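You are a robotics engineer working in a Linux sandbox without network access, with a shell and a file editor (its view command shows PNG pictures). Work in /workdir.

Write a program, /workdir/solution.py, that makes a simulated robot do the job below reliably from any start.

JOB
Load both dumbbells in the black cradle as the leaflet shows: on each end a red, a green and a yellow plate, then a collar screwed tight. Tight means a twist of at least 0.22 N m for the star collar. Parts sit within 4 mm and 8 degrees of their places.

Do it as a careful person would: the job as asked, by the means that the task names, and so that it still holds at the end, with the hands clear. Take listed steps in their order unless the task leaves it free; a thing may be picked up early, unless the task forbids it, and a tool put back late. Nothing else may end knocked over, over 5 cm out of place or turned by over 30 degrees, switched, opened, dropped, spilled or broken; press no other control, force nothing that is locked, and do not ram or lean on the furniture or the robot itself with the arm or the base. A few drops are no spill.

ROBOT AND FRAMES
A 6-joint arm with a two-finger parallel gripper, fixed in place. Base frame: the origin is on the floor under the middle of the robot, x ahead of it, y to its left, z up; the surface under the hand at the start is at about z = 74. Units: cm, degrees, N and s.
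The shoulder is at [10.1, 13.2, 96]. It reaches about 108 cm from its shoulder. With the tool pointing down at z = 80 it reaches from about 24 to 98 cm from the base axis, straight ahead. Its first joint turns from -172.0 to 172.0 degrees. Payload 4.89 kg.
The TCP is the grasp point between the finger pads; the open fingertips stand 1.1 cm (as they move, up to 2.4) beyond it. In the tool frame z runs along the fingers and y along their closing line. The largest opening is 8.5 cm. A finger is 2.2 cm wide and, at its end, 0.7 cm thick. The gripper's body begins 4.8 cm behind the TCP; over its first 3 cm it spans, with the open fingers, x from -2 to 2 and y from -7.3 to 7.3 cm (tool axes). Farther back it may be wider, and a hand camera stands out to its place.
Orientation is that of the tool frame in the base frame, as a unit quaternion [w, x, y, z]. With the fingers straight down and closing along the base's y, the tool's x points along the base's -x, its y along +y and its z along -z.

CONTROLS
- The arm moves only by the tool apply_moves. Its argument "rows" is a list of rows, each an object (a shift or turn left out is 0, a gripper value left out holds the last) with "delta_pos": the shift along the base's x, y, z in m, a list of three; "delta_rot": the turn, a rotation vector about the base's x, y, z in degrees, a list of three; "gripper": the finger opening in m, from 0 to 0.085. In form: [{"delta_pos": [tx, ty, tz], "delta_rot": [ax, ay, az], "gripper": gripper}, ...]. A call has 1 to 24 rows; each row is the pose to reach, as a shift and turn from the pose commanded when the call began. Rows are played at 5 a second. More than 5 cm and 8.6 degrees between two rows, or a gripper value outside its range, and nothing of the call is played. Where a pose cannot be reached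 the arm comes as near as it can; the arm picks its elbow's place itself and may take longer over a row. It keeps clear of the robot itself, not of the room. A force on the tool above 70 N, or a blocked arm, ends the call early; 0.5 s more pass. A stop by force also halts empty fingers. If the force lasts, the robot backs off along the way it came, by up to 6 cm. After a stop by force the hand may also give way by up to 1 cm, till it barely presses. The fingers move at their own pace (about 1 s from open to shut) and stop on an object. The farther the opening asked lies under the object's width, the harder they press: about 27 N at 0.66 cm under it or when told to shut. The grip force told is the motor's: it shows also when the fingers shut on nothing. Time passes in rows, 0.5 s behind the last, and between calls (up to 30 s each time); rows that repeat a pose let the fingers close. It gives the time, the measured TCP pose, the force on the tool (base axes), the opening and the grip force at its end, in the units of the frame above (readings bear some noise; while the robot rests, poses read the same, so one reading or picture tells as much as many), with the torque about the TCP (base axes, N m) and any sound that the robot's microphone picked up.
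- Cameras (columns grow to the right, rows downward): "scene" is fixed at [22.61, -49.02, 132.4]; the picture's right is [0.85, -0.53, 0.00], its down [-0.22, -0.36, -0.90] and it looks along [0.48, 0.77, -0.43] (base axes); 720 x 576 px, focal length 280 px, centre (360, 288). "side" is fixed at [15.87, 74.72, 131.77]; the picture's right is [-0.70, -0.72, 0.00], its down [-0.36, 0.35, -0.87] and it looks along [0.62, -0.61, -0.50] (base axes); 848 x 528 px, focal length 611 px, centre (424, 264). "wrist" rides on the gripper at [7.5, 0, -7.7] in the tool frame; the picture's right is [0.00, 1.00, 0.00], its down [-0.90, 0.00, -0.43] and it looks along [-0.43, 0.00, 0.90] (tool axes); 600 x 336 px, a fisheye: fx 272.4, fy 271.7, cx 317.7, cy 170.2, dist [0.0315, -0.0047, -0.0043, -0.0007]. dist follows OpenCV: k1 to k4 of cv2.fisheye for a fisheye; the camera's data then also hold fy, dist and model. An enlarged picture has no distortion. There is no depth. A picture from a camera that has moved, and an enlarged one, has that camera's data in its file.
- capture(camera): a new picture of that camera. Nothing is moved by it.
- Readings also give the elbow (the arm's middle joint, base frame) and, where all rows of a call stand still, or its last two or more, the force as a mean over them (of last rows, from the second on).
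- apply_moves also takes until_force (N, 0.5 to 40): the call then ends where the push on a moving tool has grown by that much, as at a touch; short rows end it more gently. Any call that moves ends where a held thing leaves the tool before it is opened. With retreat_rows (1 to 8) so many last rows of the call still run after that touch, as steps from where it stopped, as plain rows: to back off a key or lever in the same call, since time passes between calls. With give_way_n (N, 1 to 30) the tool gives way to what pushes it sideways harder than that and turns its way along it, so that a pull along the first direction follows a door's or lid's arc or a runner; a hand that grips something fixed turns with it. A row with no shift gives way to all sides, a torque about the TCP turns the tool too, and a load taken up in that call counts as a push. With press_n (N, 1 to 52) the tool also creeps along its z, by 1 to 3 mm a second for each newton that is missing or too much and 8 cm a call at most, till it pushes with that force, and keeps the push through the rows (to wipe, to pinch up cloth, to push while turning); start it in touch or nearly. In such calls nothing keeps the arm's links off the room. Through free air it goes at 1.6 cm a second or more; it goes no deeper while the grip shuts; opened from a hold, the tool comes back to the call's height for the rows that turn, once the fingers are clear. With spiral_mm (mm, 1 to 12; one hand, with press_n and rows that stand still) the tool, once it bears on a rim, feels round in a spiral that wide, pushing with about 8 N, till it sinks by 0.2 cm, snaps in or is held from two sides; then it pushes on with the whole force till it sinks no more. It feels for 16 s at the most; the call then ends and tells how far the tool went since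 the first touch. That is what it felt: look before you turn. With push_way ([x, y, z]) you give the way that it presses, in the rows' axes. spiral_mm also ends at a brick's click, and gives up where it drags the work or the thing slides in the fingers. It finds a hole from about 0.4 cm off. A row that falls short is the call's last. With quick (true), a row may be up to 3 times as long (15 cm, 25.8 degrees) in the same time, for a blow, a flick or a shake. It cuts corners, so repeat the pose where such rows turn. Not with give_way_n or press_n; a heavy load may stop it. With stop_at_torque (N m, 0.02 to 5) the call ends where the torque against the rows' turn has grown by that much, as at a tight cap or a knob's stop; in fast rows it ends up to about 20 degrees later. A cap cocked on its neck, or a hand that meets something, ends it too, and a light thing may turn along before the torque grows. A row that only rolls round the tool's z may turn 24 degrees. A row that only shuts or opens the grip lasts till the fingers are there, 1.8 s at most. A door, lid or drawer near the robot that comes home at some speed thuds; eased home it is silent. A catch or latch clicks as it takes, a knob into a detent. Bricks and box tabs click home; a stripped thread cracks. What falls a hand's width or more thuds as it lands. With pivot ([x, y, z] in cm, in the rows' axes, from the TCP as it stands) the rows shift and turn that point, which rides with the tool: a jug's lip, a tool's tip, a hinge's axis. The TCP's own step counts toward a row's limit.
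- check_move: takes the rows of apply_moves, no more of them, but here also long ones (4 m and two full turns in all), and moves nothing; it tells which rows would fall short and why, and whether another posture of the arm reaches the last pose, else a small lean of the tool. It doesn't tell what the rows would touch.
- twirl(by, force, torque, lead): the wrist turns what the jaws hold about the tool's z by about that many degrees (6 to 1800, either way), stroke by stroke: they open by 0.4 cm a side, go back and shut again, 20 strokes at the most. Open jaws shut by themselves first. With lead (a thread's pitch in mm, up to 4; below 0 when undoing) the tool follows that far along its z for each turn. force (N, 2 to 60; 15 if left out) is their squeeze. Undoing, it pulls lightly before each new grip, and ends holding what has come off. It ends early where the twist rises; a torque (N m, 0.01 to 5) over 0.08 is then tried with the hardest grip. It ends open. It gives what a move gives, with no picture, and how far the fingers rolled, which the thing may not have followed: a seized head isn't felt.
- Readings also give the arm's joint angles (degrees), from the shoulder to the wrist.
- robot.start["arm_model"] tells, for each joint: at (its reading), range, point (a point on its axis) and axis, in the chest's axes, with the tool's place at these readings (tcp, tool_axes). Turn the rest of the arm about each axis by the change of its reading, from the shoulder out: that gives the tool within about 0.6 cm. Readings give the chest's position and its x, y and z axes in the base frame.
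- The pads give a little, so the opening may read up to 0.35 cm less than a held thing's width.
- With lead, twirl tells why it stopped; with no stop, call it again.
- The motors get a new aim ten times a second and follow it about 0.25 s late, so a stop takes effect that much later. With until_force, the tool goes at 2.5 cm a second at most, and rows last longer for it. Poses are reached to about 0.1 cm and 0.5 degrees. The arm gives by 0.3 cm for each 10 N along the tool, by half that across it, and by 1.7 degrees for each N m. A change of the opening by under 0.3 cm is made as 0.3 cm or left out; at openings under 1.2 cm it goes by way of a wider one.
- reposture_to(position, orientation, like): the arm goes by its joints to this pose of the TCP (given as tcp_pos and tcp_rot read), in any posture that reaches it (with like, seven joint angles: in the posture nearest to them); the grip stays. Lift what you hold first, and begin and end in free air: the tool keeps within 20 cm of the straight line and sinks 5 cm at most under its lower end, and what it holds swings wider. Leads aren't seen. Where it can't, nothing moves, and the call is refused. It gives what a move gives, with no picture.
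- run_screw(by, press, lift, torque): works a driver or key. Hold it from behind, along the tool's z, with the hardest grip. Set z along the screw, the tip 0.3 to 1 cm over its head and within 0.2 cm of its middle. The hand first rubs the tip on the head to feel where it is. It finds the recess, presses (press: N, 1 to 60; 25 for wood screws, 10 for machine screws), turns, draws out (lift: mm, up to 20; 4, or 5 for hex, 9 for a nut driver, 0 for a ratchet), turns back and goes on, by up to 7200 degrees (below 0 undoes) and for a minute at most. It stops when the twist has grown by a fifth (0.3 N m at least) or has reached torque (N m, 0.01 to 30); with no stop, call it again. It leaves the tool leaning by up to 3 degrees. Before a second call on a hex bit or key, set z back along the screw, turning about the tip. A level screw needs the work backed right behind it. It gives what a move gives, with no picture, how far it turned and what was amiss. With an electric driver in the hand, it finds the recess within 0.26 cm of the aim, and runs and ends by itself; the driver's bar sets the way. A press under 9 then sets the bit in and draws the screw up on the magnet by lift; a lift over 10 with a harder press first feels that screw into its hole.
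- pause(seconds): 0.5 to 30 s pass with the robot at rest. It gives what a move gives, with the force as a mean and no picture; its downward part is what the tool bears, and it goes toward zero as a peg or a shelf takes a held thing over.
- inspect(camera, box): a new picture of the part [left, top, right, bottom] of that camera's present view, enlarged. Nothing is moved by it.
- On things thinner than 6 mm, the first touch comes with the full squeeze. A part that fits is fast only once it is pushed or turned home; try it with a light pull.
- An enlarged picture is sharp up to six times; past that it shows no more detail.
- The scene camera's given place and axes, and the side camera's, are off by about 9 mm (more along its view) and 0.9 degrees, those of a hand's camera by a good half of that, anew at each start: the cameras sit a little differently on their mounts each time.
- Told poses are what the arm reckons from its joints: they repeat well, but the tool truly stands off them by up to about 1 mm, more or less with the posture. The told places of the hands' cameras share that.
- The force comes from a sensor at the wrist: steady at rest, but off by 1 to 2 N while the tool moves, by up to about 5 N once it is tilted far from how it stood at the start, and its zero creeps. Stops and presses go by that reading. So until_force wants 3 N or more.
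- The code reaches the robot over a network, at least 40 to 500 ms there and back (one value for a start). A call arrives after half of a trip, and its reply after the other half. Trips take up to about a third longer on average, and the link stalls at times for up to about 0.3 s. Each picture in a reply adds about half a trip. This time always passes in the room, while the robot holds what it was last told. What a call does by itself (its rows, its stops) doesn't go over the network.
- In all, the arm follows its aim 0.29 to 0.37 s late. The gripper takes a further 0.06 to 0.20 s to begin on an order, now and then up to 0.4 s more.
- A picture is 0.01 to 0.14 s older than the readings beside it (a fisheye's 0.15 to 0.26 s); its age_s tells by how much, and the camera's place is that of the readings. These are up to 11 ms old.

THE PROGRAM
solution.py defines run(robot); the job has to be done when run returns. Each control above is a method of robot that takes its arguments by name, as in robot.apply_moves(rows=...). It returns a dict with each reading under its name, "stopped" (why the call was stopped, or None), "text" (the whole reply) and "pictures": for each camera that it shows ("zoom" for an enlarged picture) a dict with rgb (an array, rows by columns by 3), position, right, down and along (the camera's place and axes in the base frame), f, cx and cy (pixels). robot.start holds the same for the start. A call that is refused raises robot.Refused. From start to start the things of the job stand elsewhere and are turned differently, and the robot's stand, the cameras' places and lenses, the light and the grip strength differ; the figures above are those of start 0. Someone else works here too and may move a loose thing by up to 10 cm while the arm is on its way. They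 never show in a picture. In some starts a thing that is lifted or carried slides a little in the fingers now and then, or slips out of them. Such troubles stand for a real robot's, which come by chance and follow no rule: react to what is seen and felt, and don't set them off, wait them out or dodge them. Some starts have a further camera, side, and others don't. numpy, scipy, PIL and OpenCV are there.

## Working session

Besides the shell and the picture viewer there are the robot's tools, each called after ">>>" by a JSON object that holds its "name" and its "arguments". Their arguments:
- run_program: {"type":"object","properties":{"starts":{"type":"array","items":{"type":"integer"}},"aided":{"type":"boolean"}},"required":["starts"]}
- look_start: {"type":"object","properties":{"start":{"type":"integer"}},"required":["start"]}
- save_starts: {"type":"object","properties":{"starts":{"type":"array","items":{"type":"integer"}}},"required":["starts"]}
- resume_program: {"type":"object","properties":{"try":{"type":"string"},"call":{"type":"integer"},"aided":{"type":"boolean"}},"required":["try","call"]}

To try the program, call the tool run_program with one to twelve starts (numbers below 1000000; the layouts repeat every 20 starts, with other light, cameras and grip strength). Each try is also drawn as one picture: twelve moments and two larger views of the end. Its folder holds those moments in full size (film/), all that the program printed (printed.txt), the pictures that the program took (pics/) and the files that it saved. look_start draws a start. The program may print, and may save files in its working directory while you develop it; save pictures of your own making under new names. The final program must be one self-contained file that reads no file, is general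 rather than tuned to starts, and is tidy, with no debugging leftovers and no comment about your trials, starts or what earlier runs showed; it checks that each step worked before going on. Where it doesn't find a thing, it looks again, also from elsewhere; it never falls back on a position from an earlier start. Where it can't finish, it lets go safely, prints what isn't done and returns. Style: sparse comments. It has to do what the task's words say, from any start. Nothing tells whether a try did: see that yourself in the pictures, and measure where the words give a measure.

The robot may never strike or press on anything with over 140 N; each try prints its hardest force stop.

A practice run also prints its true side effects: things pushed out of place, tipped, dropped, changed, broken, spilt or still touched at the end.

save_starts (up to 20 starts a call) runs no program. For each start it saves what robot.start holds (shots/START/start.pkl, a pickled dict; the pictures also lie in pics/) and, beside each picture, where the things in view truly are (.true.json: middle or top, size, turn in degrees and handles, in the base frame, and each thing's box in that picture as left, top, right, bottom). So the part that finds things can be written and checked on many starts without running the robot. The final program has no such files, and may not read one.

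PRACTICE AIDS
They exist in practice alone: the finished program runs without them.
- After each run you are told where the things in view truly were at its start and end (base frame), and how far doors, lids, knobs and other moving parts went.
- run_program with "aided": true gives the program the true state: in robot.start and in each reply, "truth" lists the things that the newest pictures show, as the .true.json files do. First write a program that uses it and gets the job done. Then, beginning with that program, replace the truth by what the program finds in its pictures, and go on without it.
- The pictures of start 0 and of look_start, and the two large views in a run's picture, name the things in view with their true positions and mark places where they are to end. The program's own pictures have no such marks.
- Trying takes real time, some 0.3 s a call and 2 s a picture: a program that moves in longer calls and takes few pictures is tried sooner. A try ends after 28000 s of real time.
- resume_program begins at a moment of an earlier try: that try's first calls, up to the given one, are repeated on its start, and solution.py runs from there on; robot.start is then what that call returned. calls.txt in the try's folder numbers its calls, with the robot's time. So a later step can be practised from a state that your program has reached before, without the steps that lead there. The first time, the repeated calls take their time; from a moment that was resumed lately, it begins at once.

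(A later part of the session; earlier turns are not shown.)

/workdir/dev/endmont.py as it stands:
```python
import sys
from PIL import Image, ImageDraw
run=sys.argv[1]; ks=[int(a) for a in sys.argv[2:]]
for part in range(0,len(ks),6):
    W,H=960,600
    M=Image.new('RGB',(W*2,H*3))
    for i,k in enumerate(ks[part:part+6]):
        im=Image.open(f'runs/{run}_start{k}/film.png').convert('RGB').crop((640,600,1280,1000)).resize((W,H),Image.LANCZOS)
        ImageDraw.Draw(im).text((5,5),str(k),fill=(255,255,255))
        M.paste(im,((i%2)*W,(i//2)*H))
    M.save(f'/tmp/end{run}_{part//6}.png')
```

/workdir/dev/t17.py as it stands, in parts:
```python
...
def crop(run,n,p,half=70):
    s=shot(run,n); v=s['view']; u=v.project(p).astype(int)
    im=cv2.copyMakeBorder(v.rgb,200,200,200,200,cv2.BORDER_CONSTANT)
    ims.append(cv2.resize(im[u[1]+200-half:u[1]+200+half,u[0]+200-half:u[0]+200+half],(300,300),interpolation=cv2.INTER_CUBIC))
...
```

```bash
cd /workdir && python3 dev/endmont.py 047 109 130 111 112 113 114 115 116 150 137 139 143 && python3 -c "
from PIL import Image
im=Image.open('runs/047_start137/film.png').convert('RGB').crop((840,760,1120,980)).resize((1400,1100),Image.LANCZOS); im.save('/tmp/s137.png')
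"; ls runs/047_start137/pics | tail -12; ls runs/047_start137/film; ls shots | head -3; ls shots/0 shots/0/pics 2>/dev/null | head -20
```

```text
922_zoom.json
922_zoom.png
924_zoom.json
924_zoom.png
936_zoom.json
936_zoom.png
938_zoom.json
938_zoom.png
952_zoom.json
952_zoom.png
954_zoom.json
954_zoom.png
00_0s.png
01_53s.png
02_102s.png
03_167s.png
04_266s.png
05_419s.png
06_678s.png
07_838s.png
08_1044s.png
09_1292s.png
10_1589s.png
11_1956s.png
0
1
10
shots/0:
pics
start.pkl

shots/0/pics:
000_scene.json
000_scene.png
000_scene.true.json
000_side.json
000_side.png
000_side.true.json
000_wrist.json
000_wrist.png
000_wrist.true.json
```

View /tmp/end047_0.png

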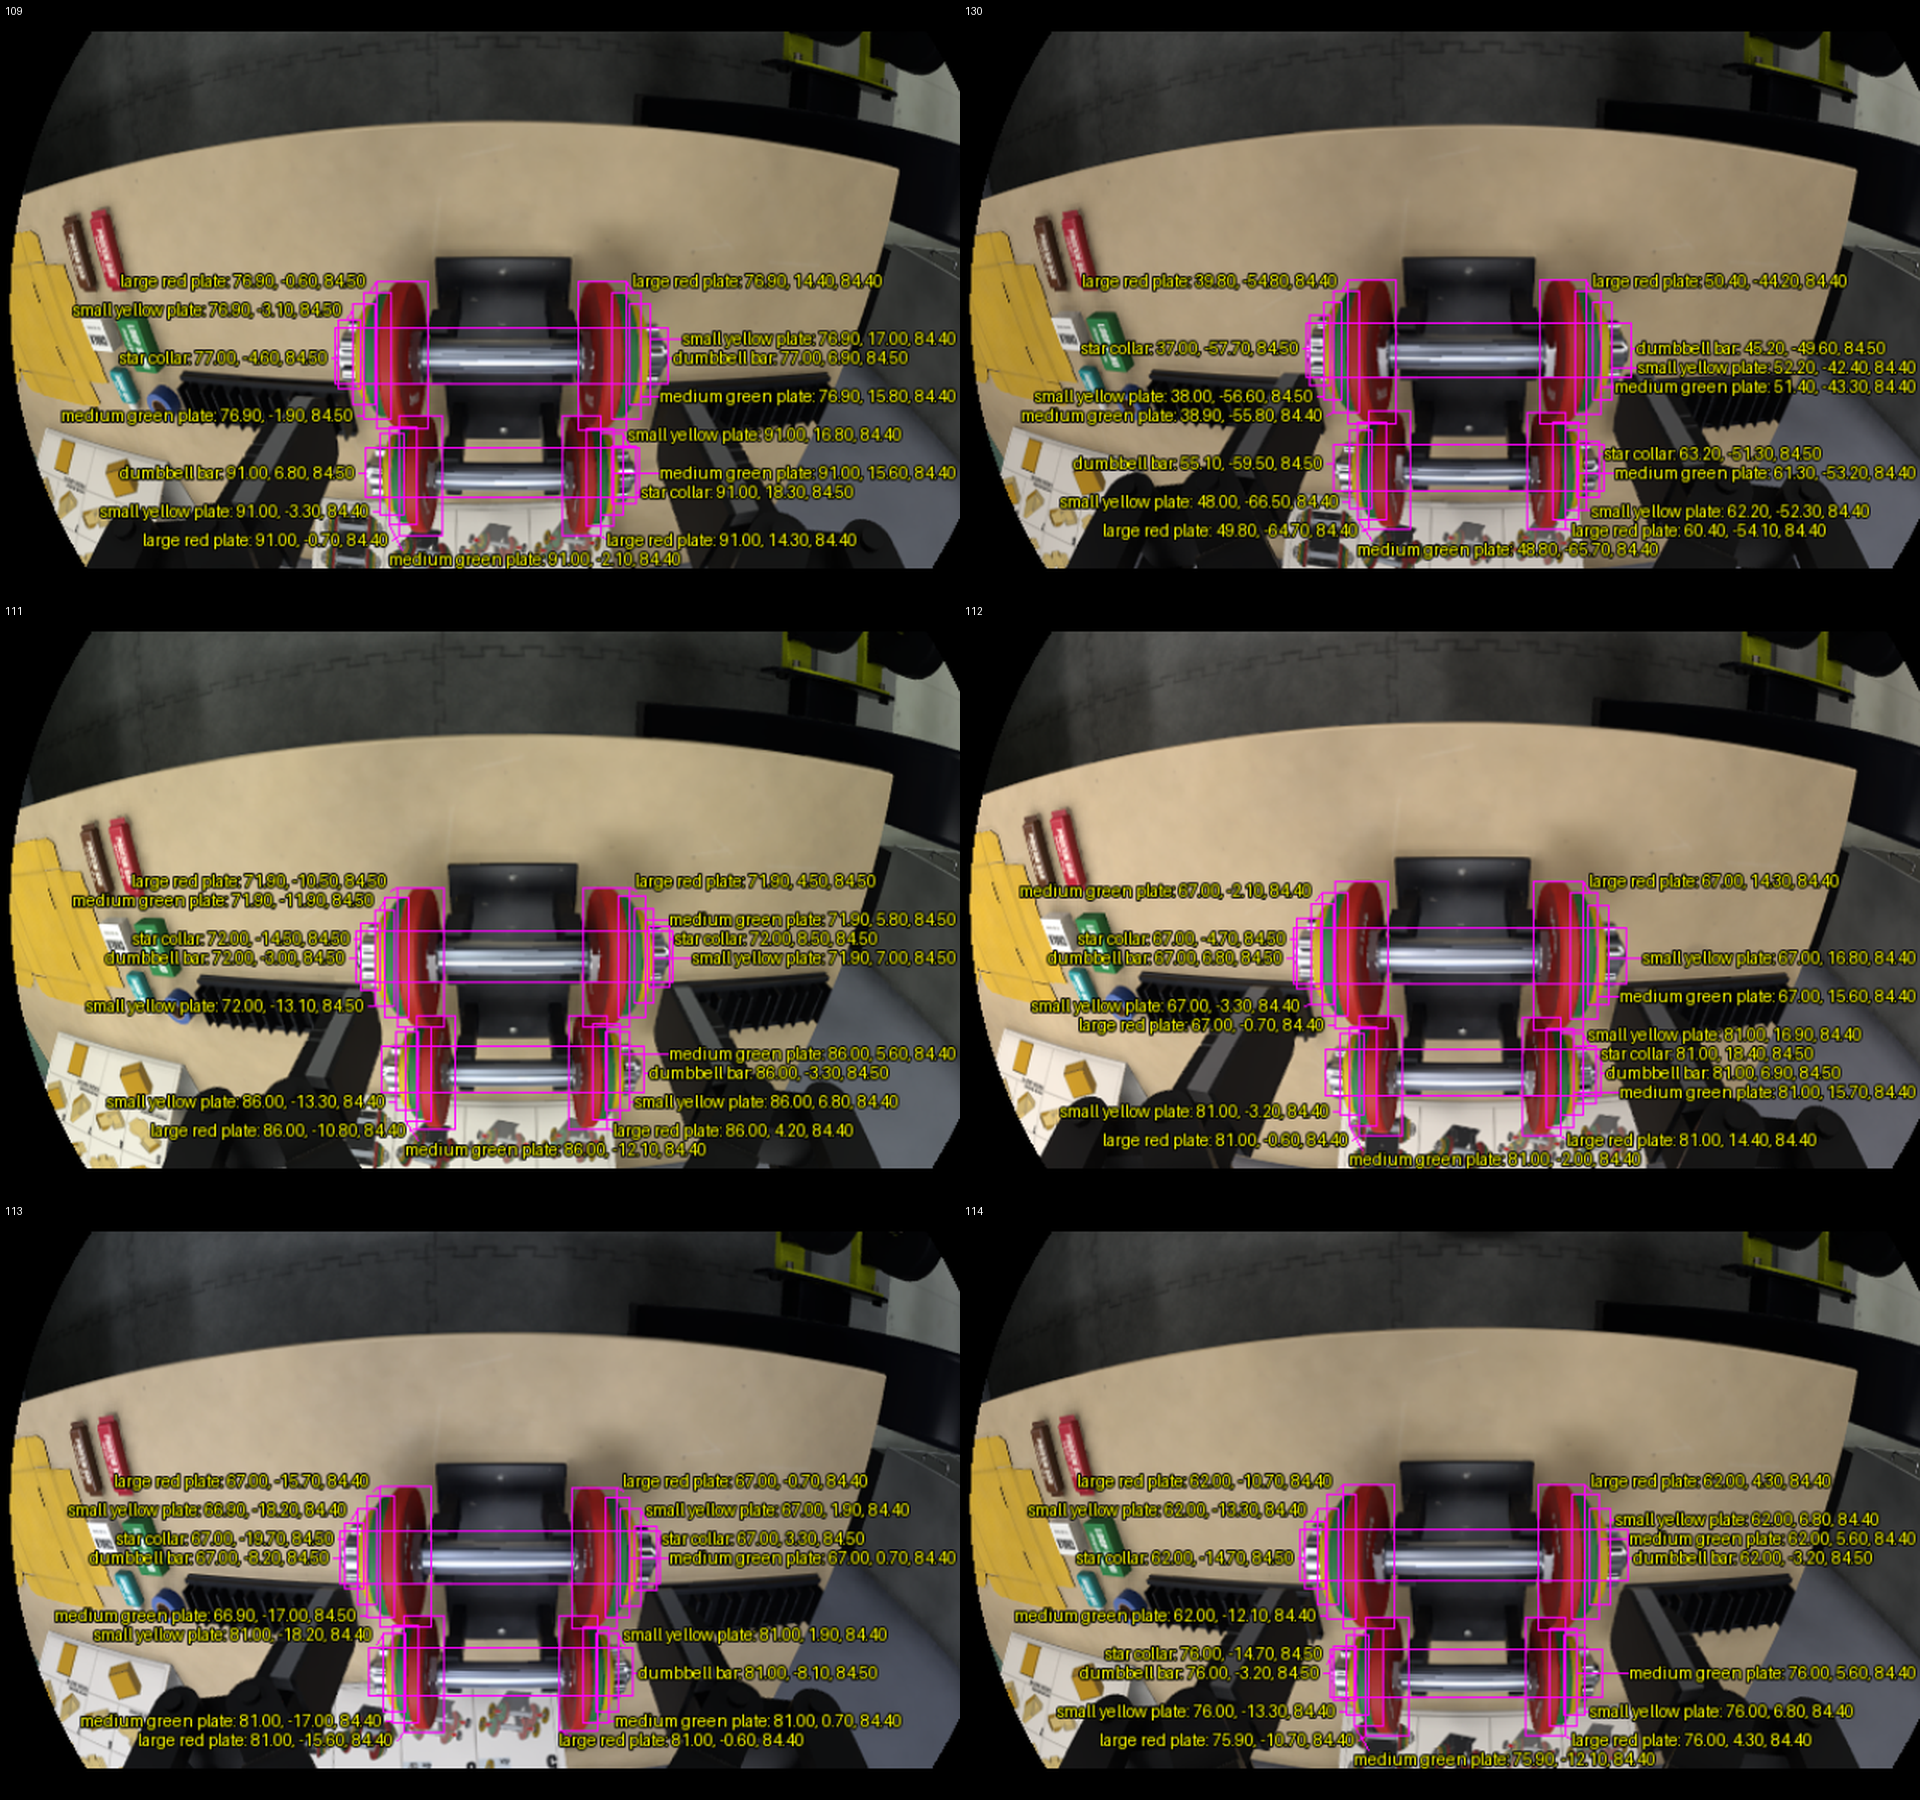

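View /tmp/end047_1.png

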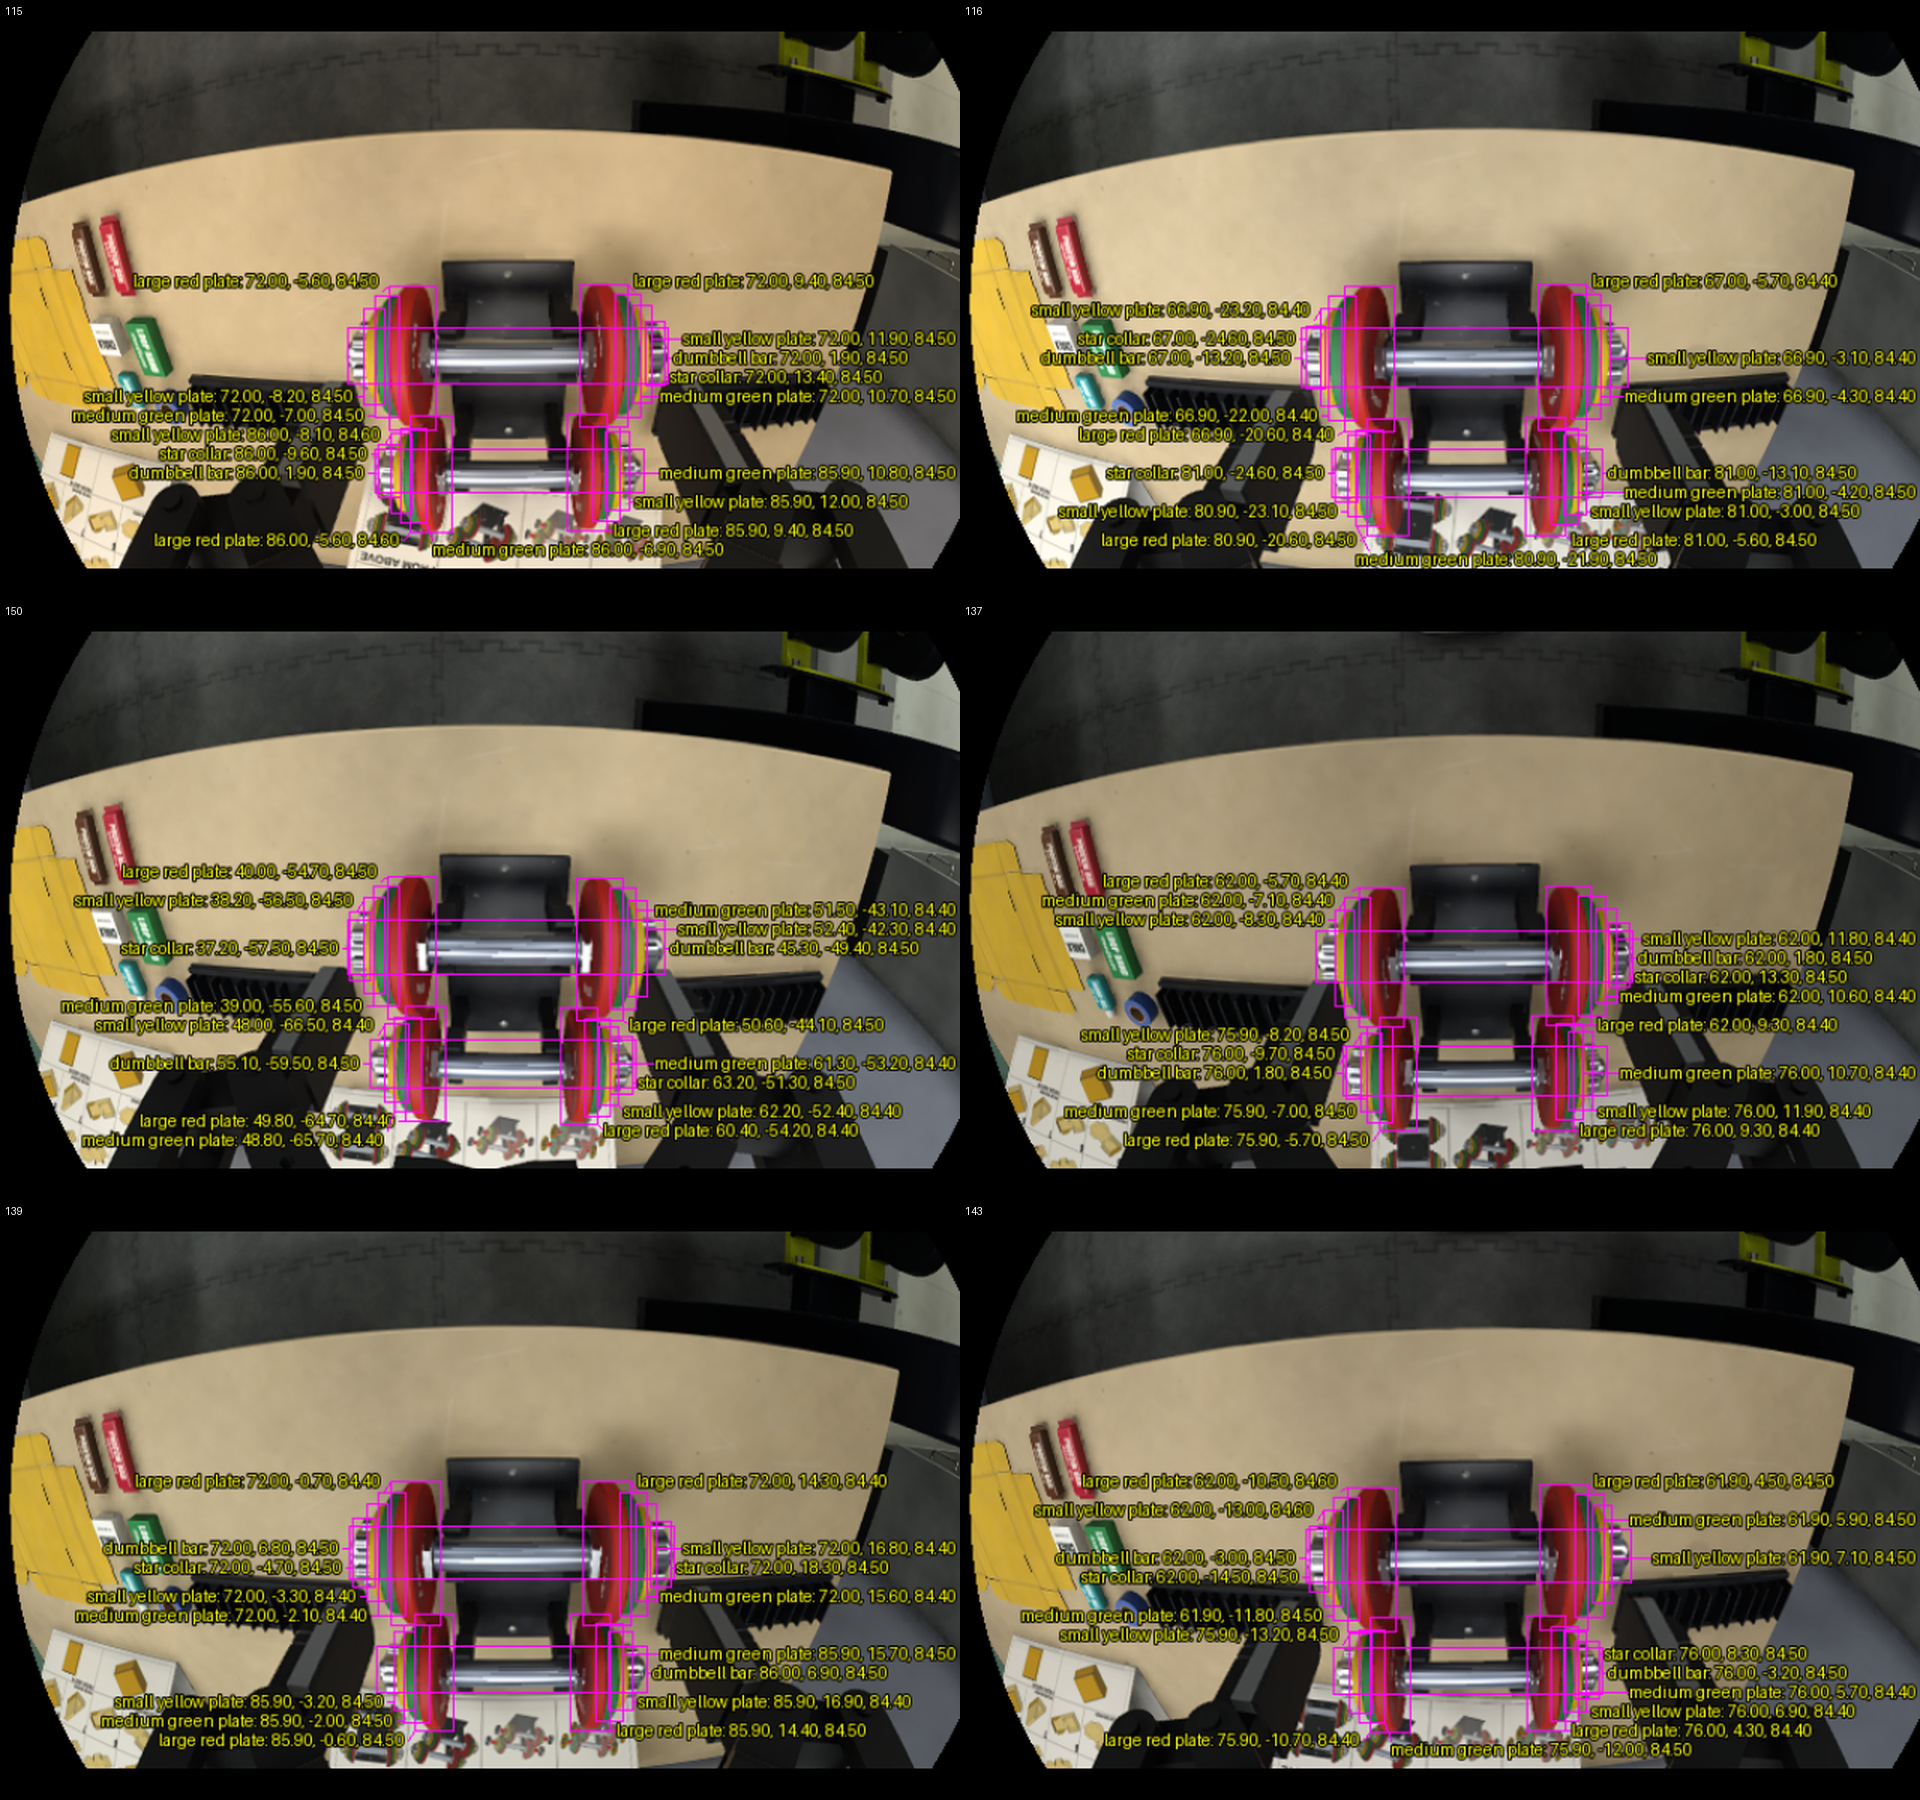

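View /tmp/s137.png

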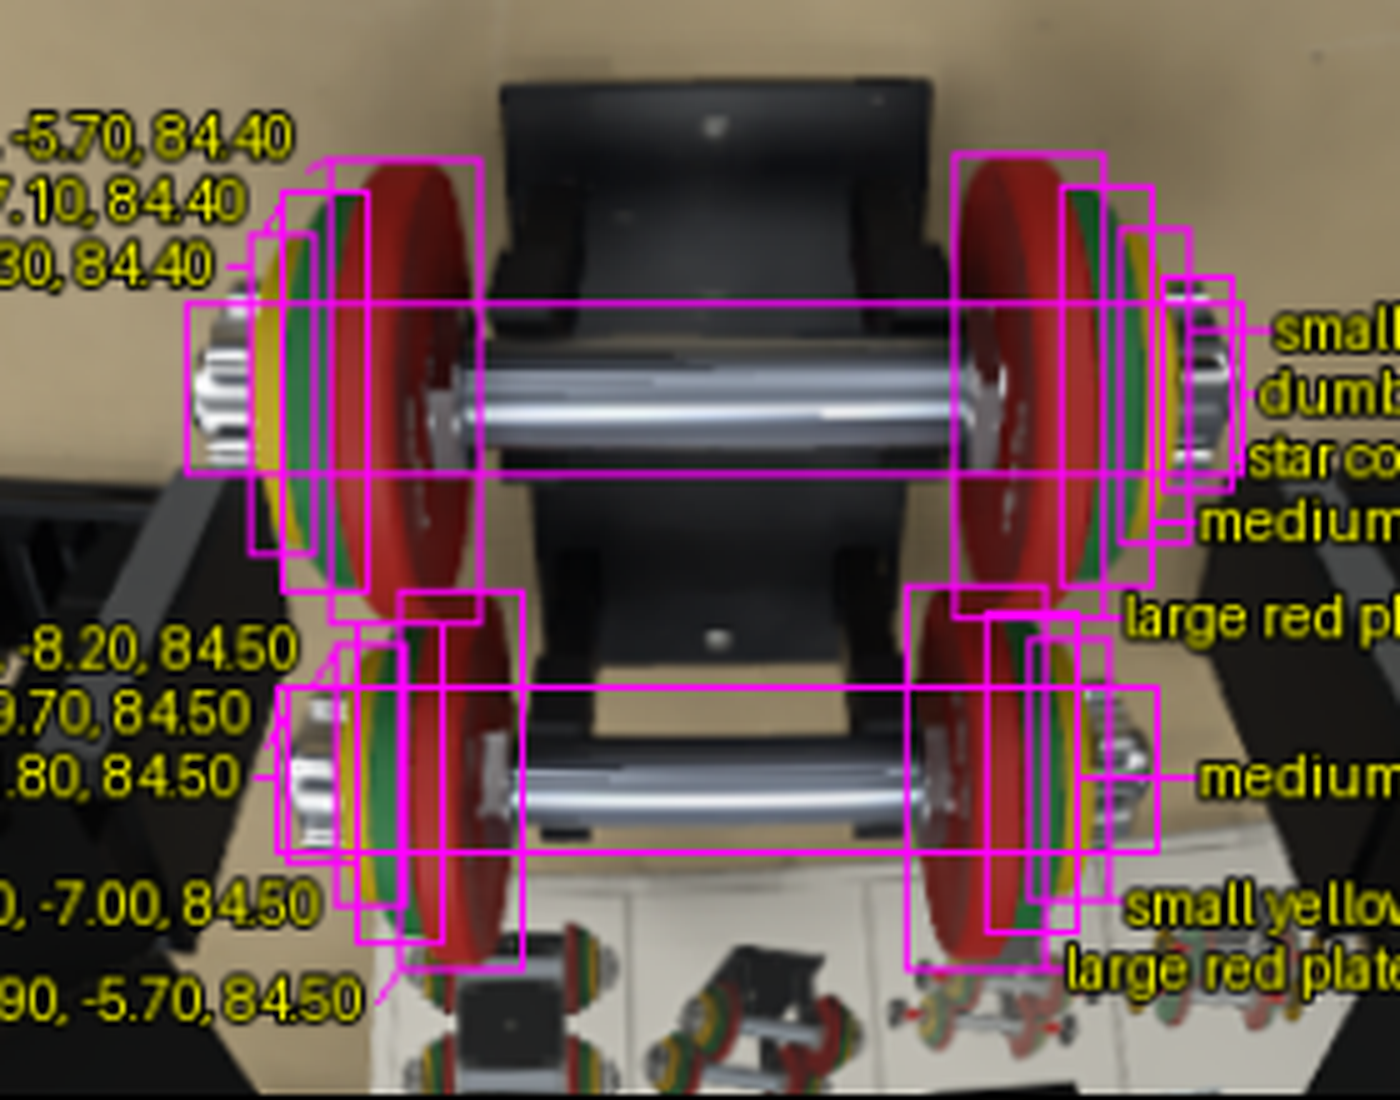

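```bash
cd /workdir && cmp solution.py final_046.py && cmp solution.py runs/047_start143/solution.py && echo "file = tested file"; python3 dev/lint.py; awk 'length>120' solution.py | wc -l; grep -nE "open\(|truth|pickle|imwrite|\.save\(|debug|dbg" solution.py | head; echo slips; grep -c "left the tool" runs/046_*/printed.txt runs/047_*/printed.txt | grep -v ":0"; grep -h "Setback" runs/046_*/printed.txt runs/047_*/printed.txt | sed 's/row [0-9]*/row N/' | sort | uniq -c; grep -h "Both dumbbells" runs/046_*/printed.txt runs/047_*/printed.txt | grep -oE "0\.[0-9]+" | sort | sed -n '1p;$p'; grep -l "Both dumbbells" runs/046_*/printed.txt runs/047_*/printed.txt | wc -l
```

```text
file = tested file
def run
undefined set()
0
slips
runs/046_start103/printed.txt:2
runs/046_start104/printed.txt:1
runs/046_start98/printed.txt:1
runs/046_start99/printed.txt:2
runs/047_start112/printed.txt:1
runs/047_start116/printed.txt:3
runs/047_start139/printed.txt:3
runs/047_start150/printed.txt:3
      2 Setback in bring_out_collar: a collar has been moved.
      3 Setback in lay_bar: a bar has been moved.
     10 Setback in load_plate: stopped in row N: the held thing left the tool; the commanded pose is now the measured one.
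      1 Setback in mount_collar: a collar has been moved.
      6 Setback in mount_collar: stopped in row N: the held thing left the tool; the commanded pose is now the measured one.
0.31
0.48
24
```

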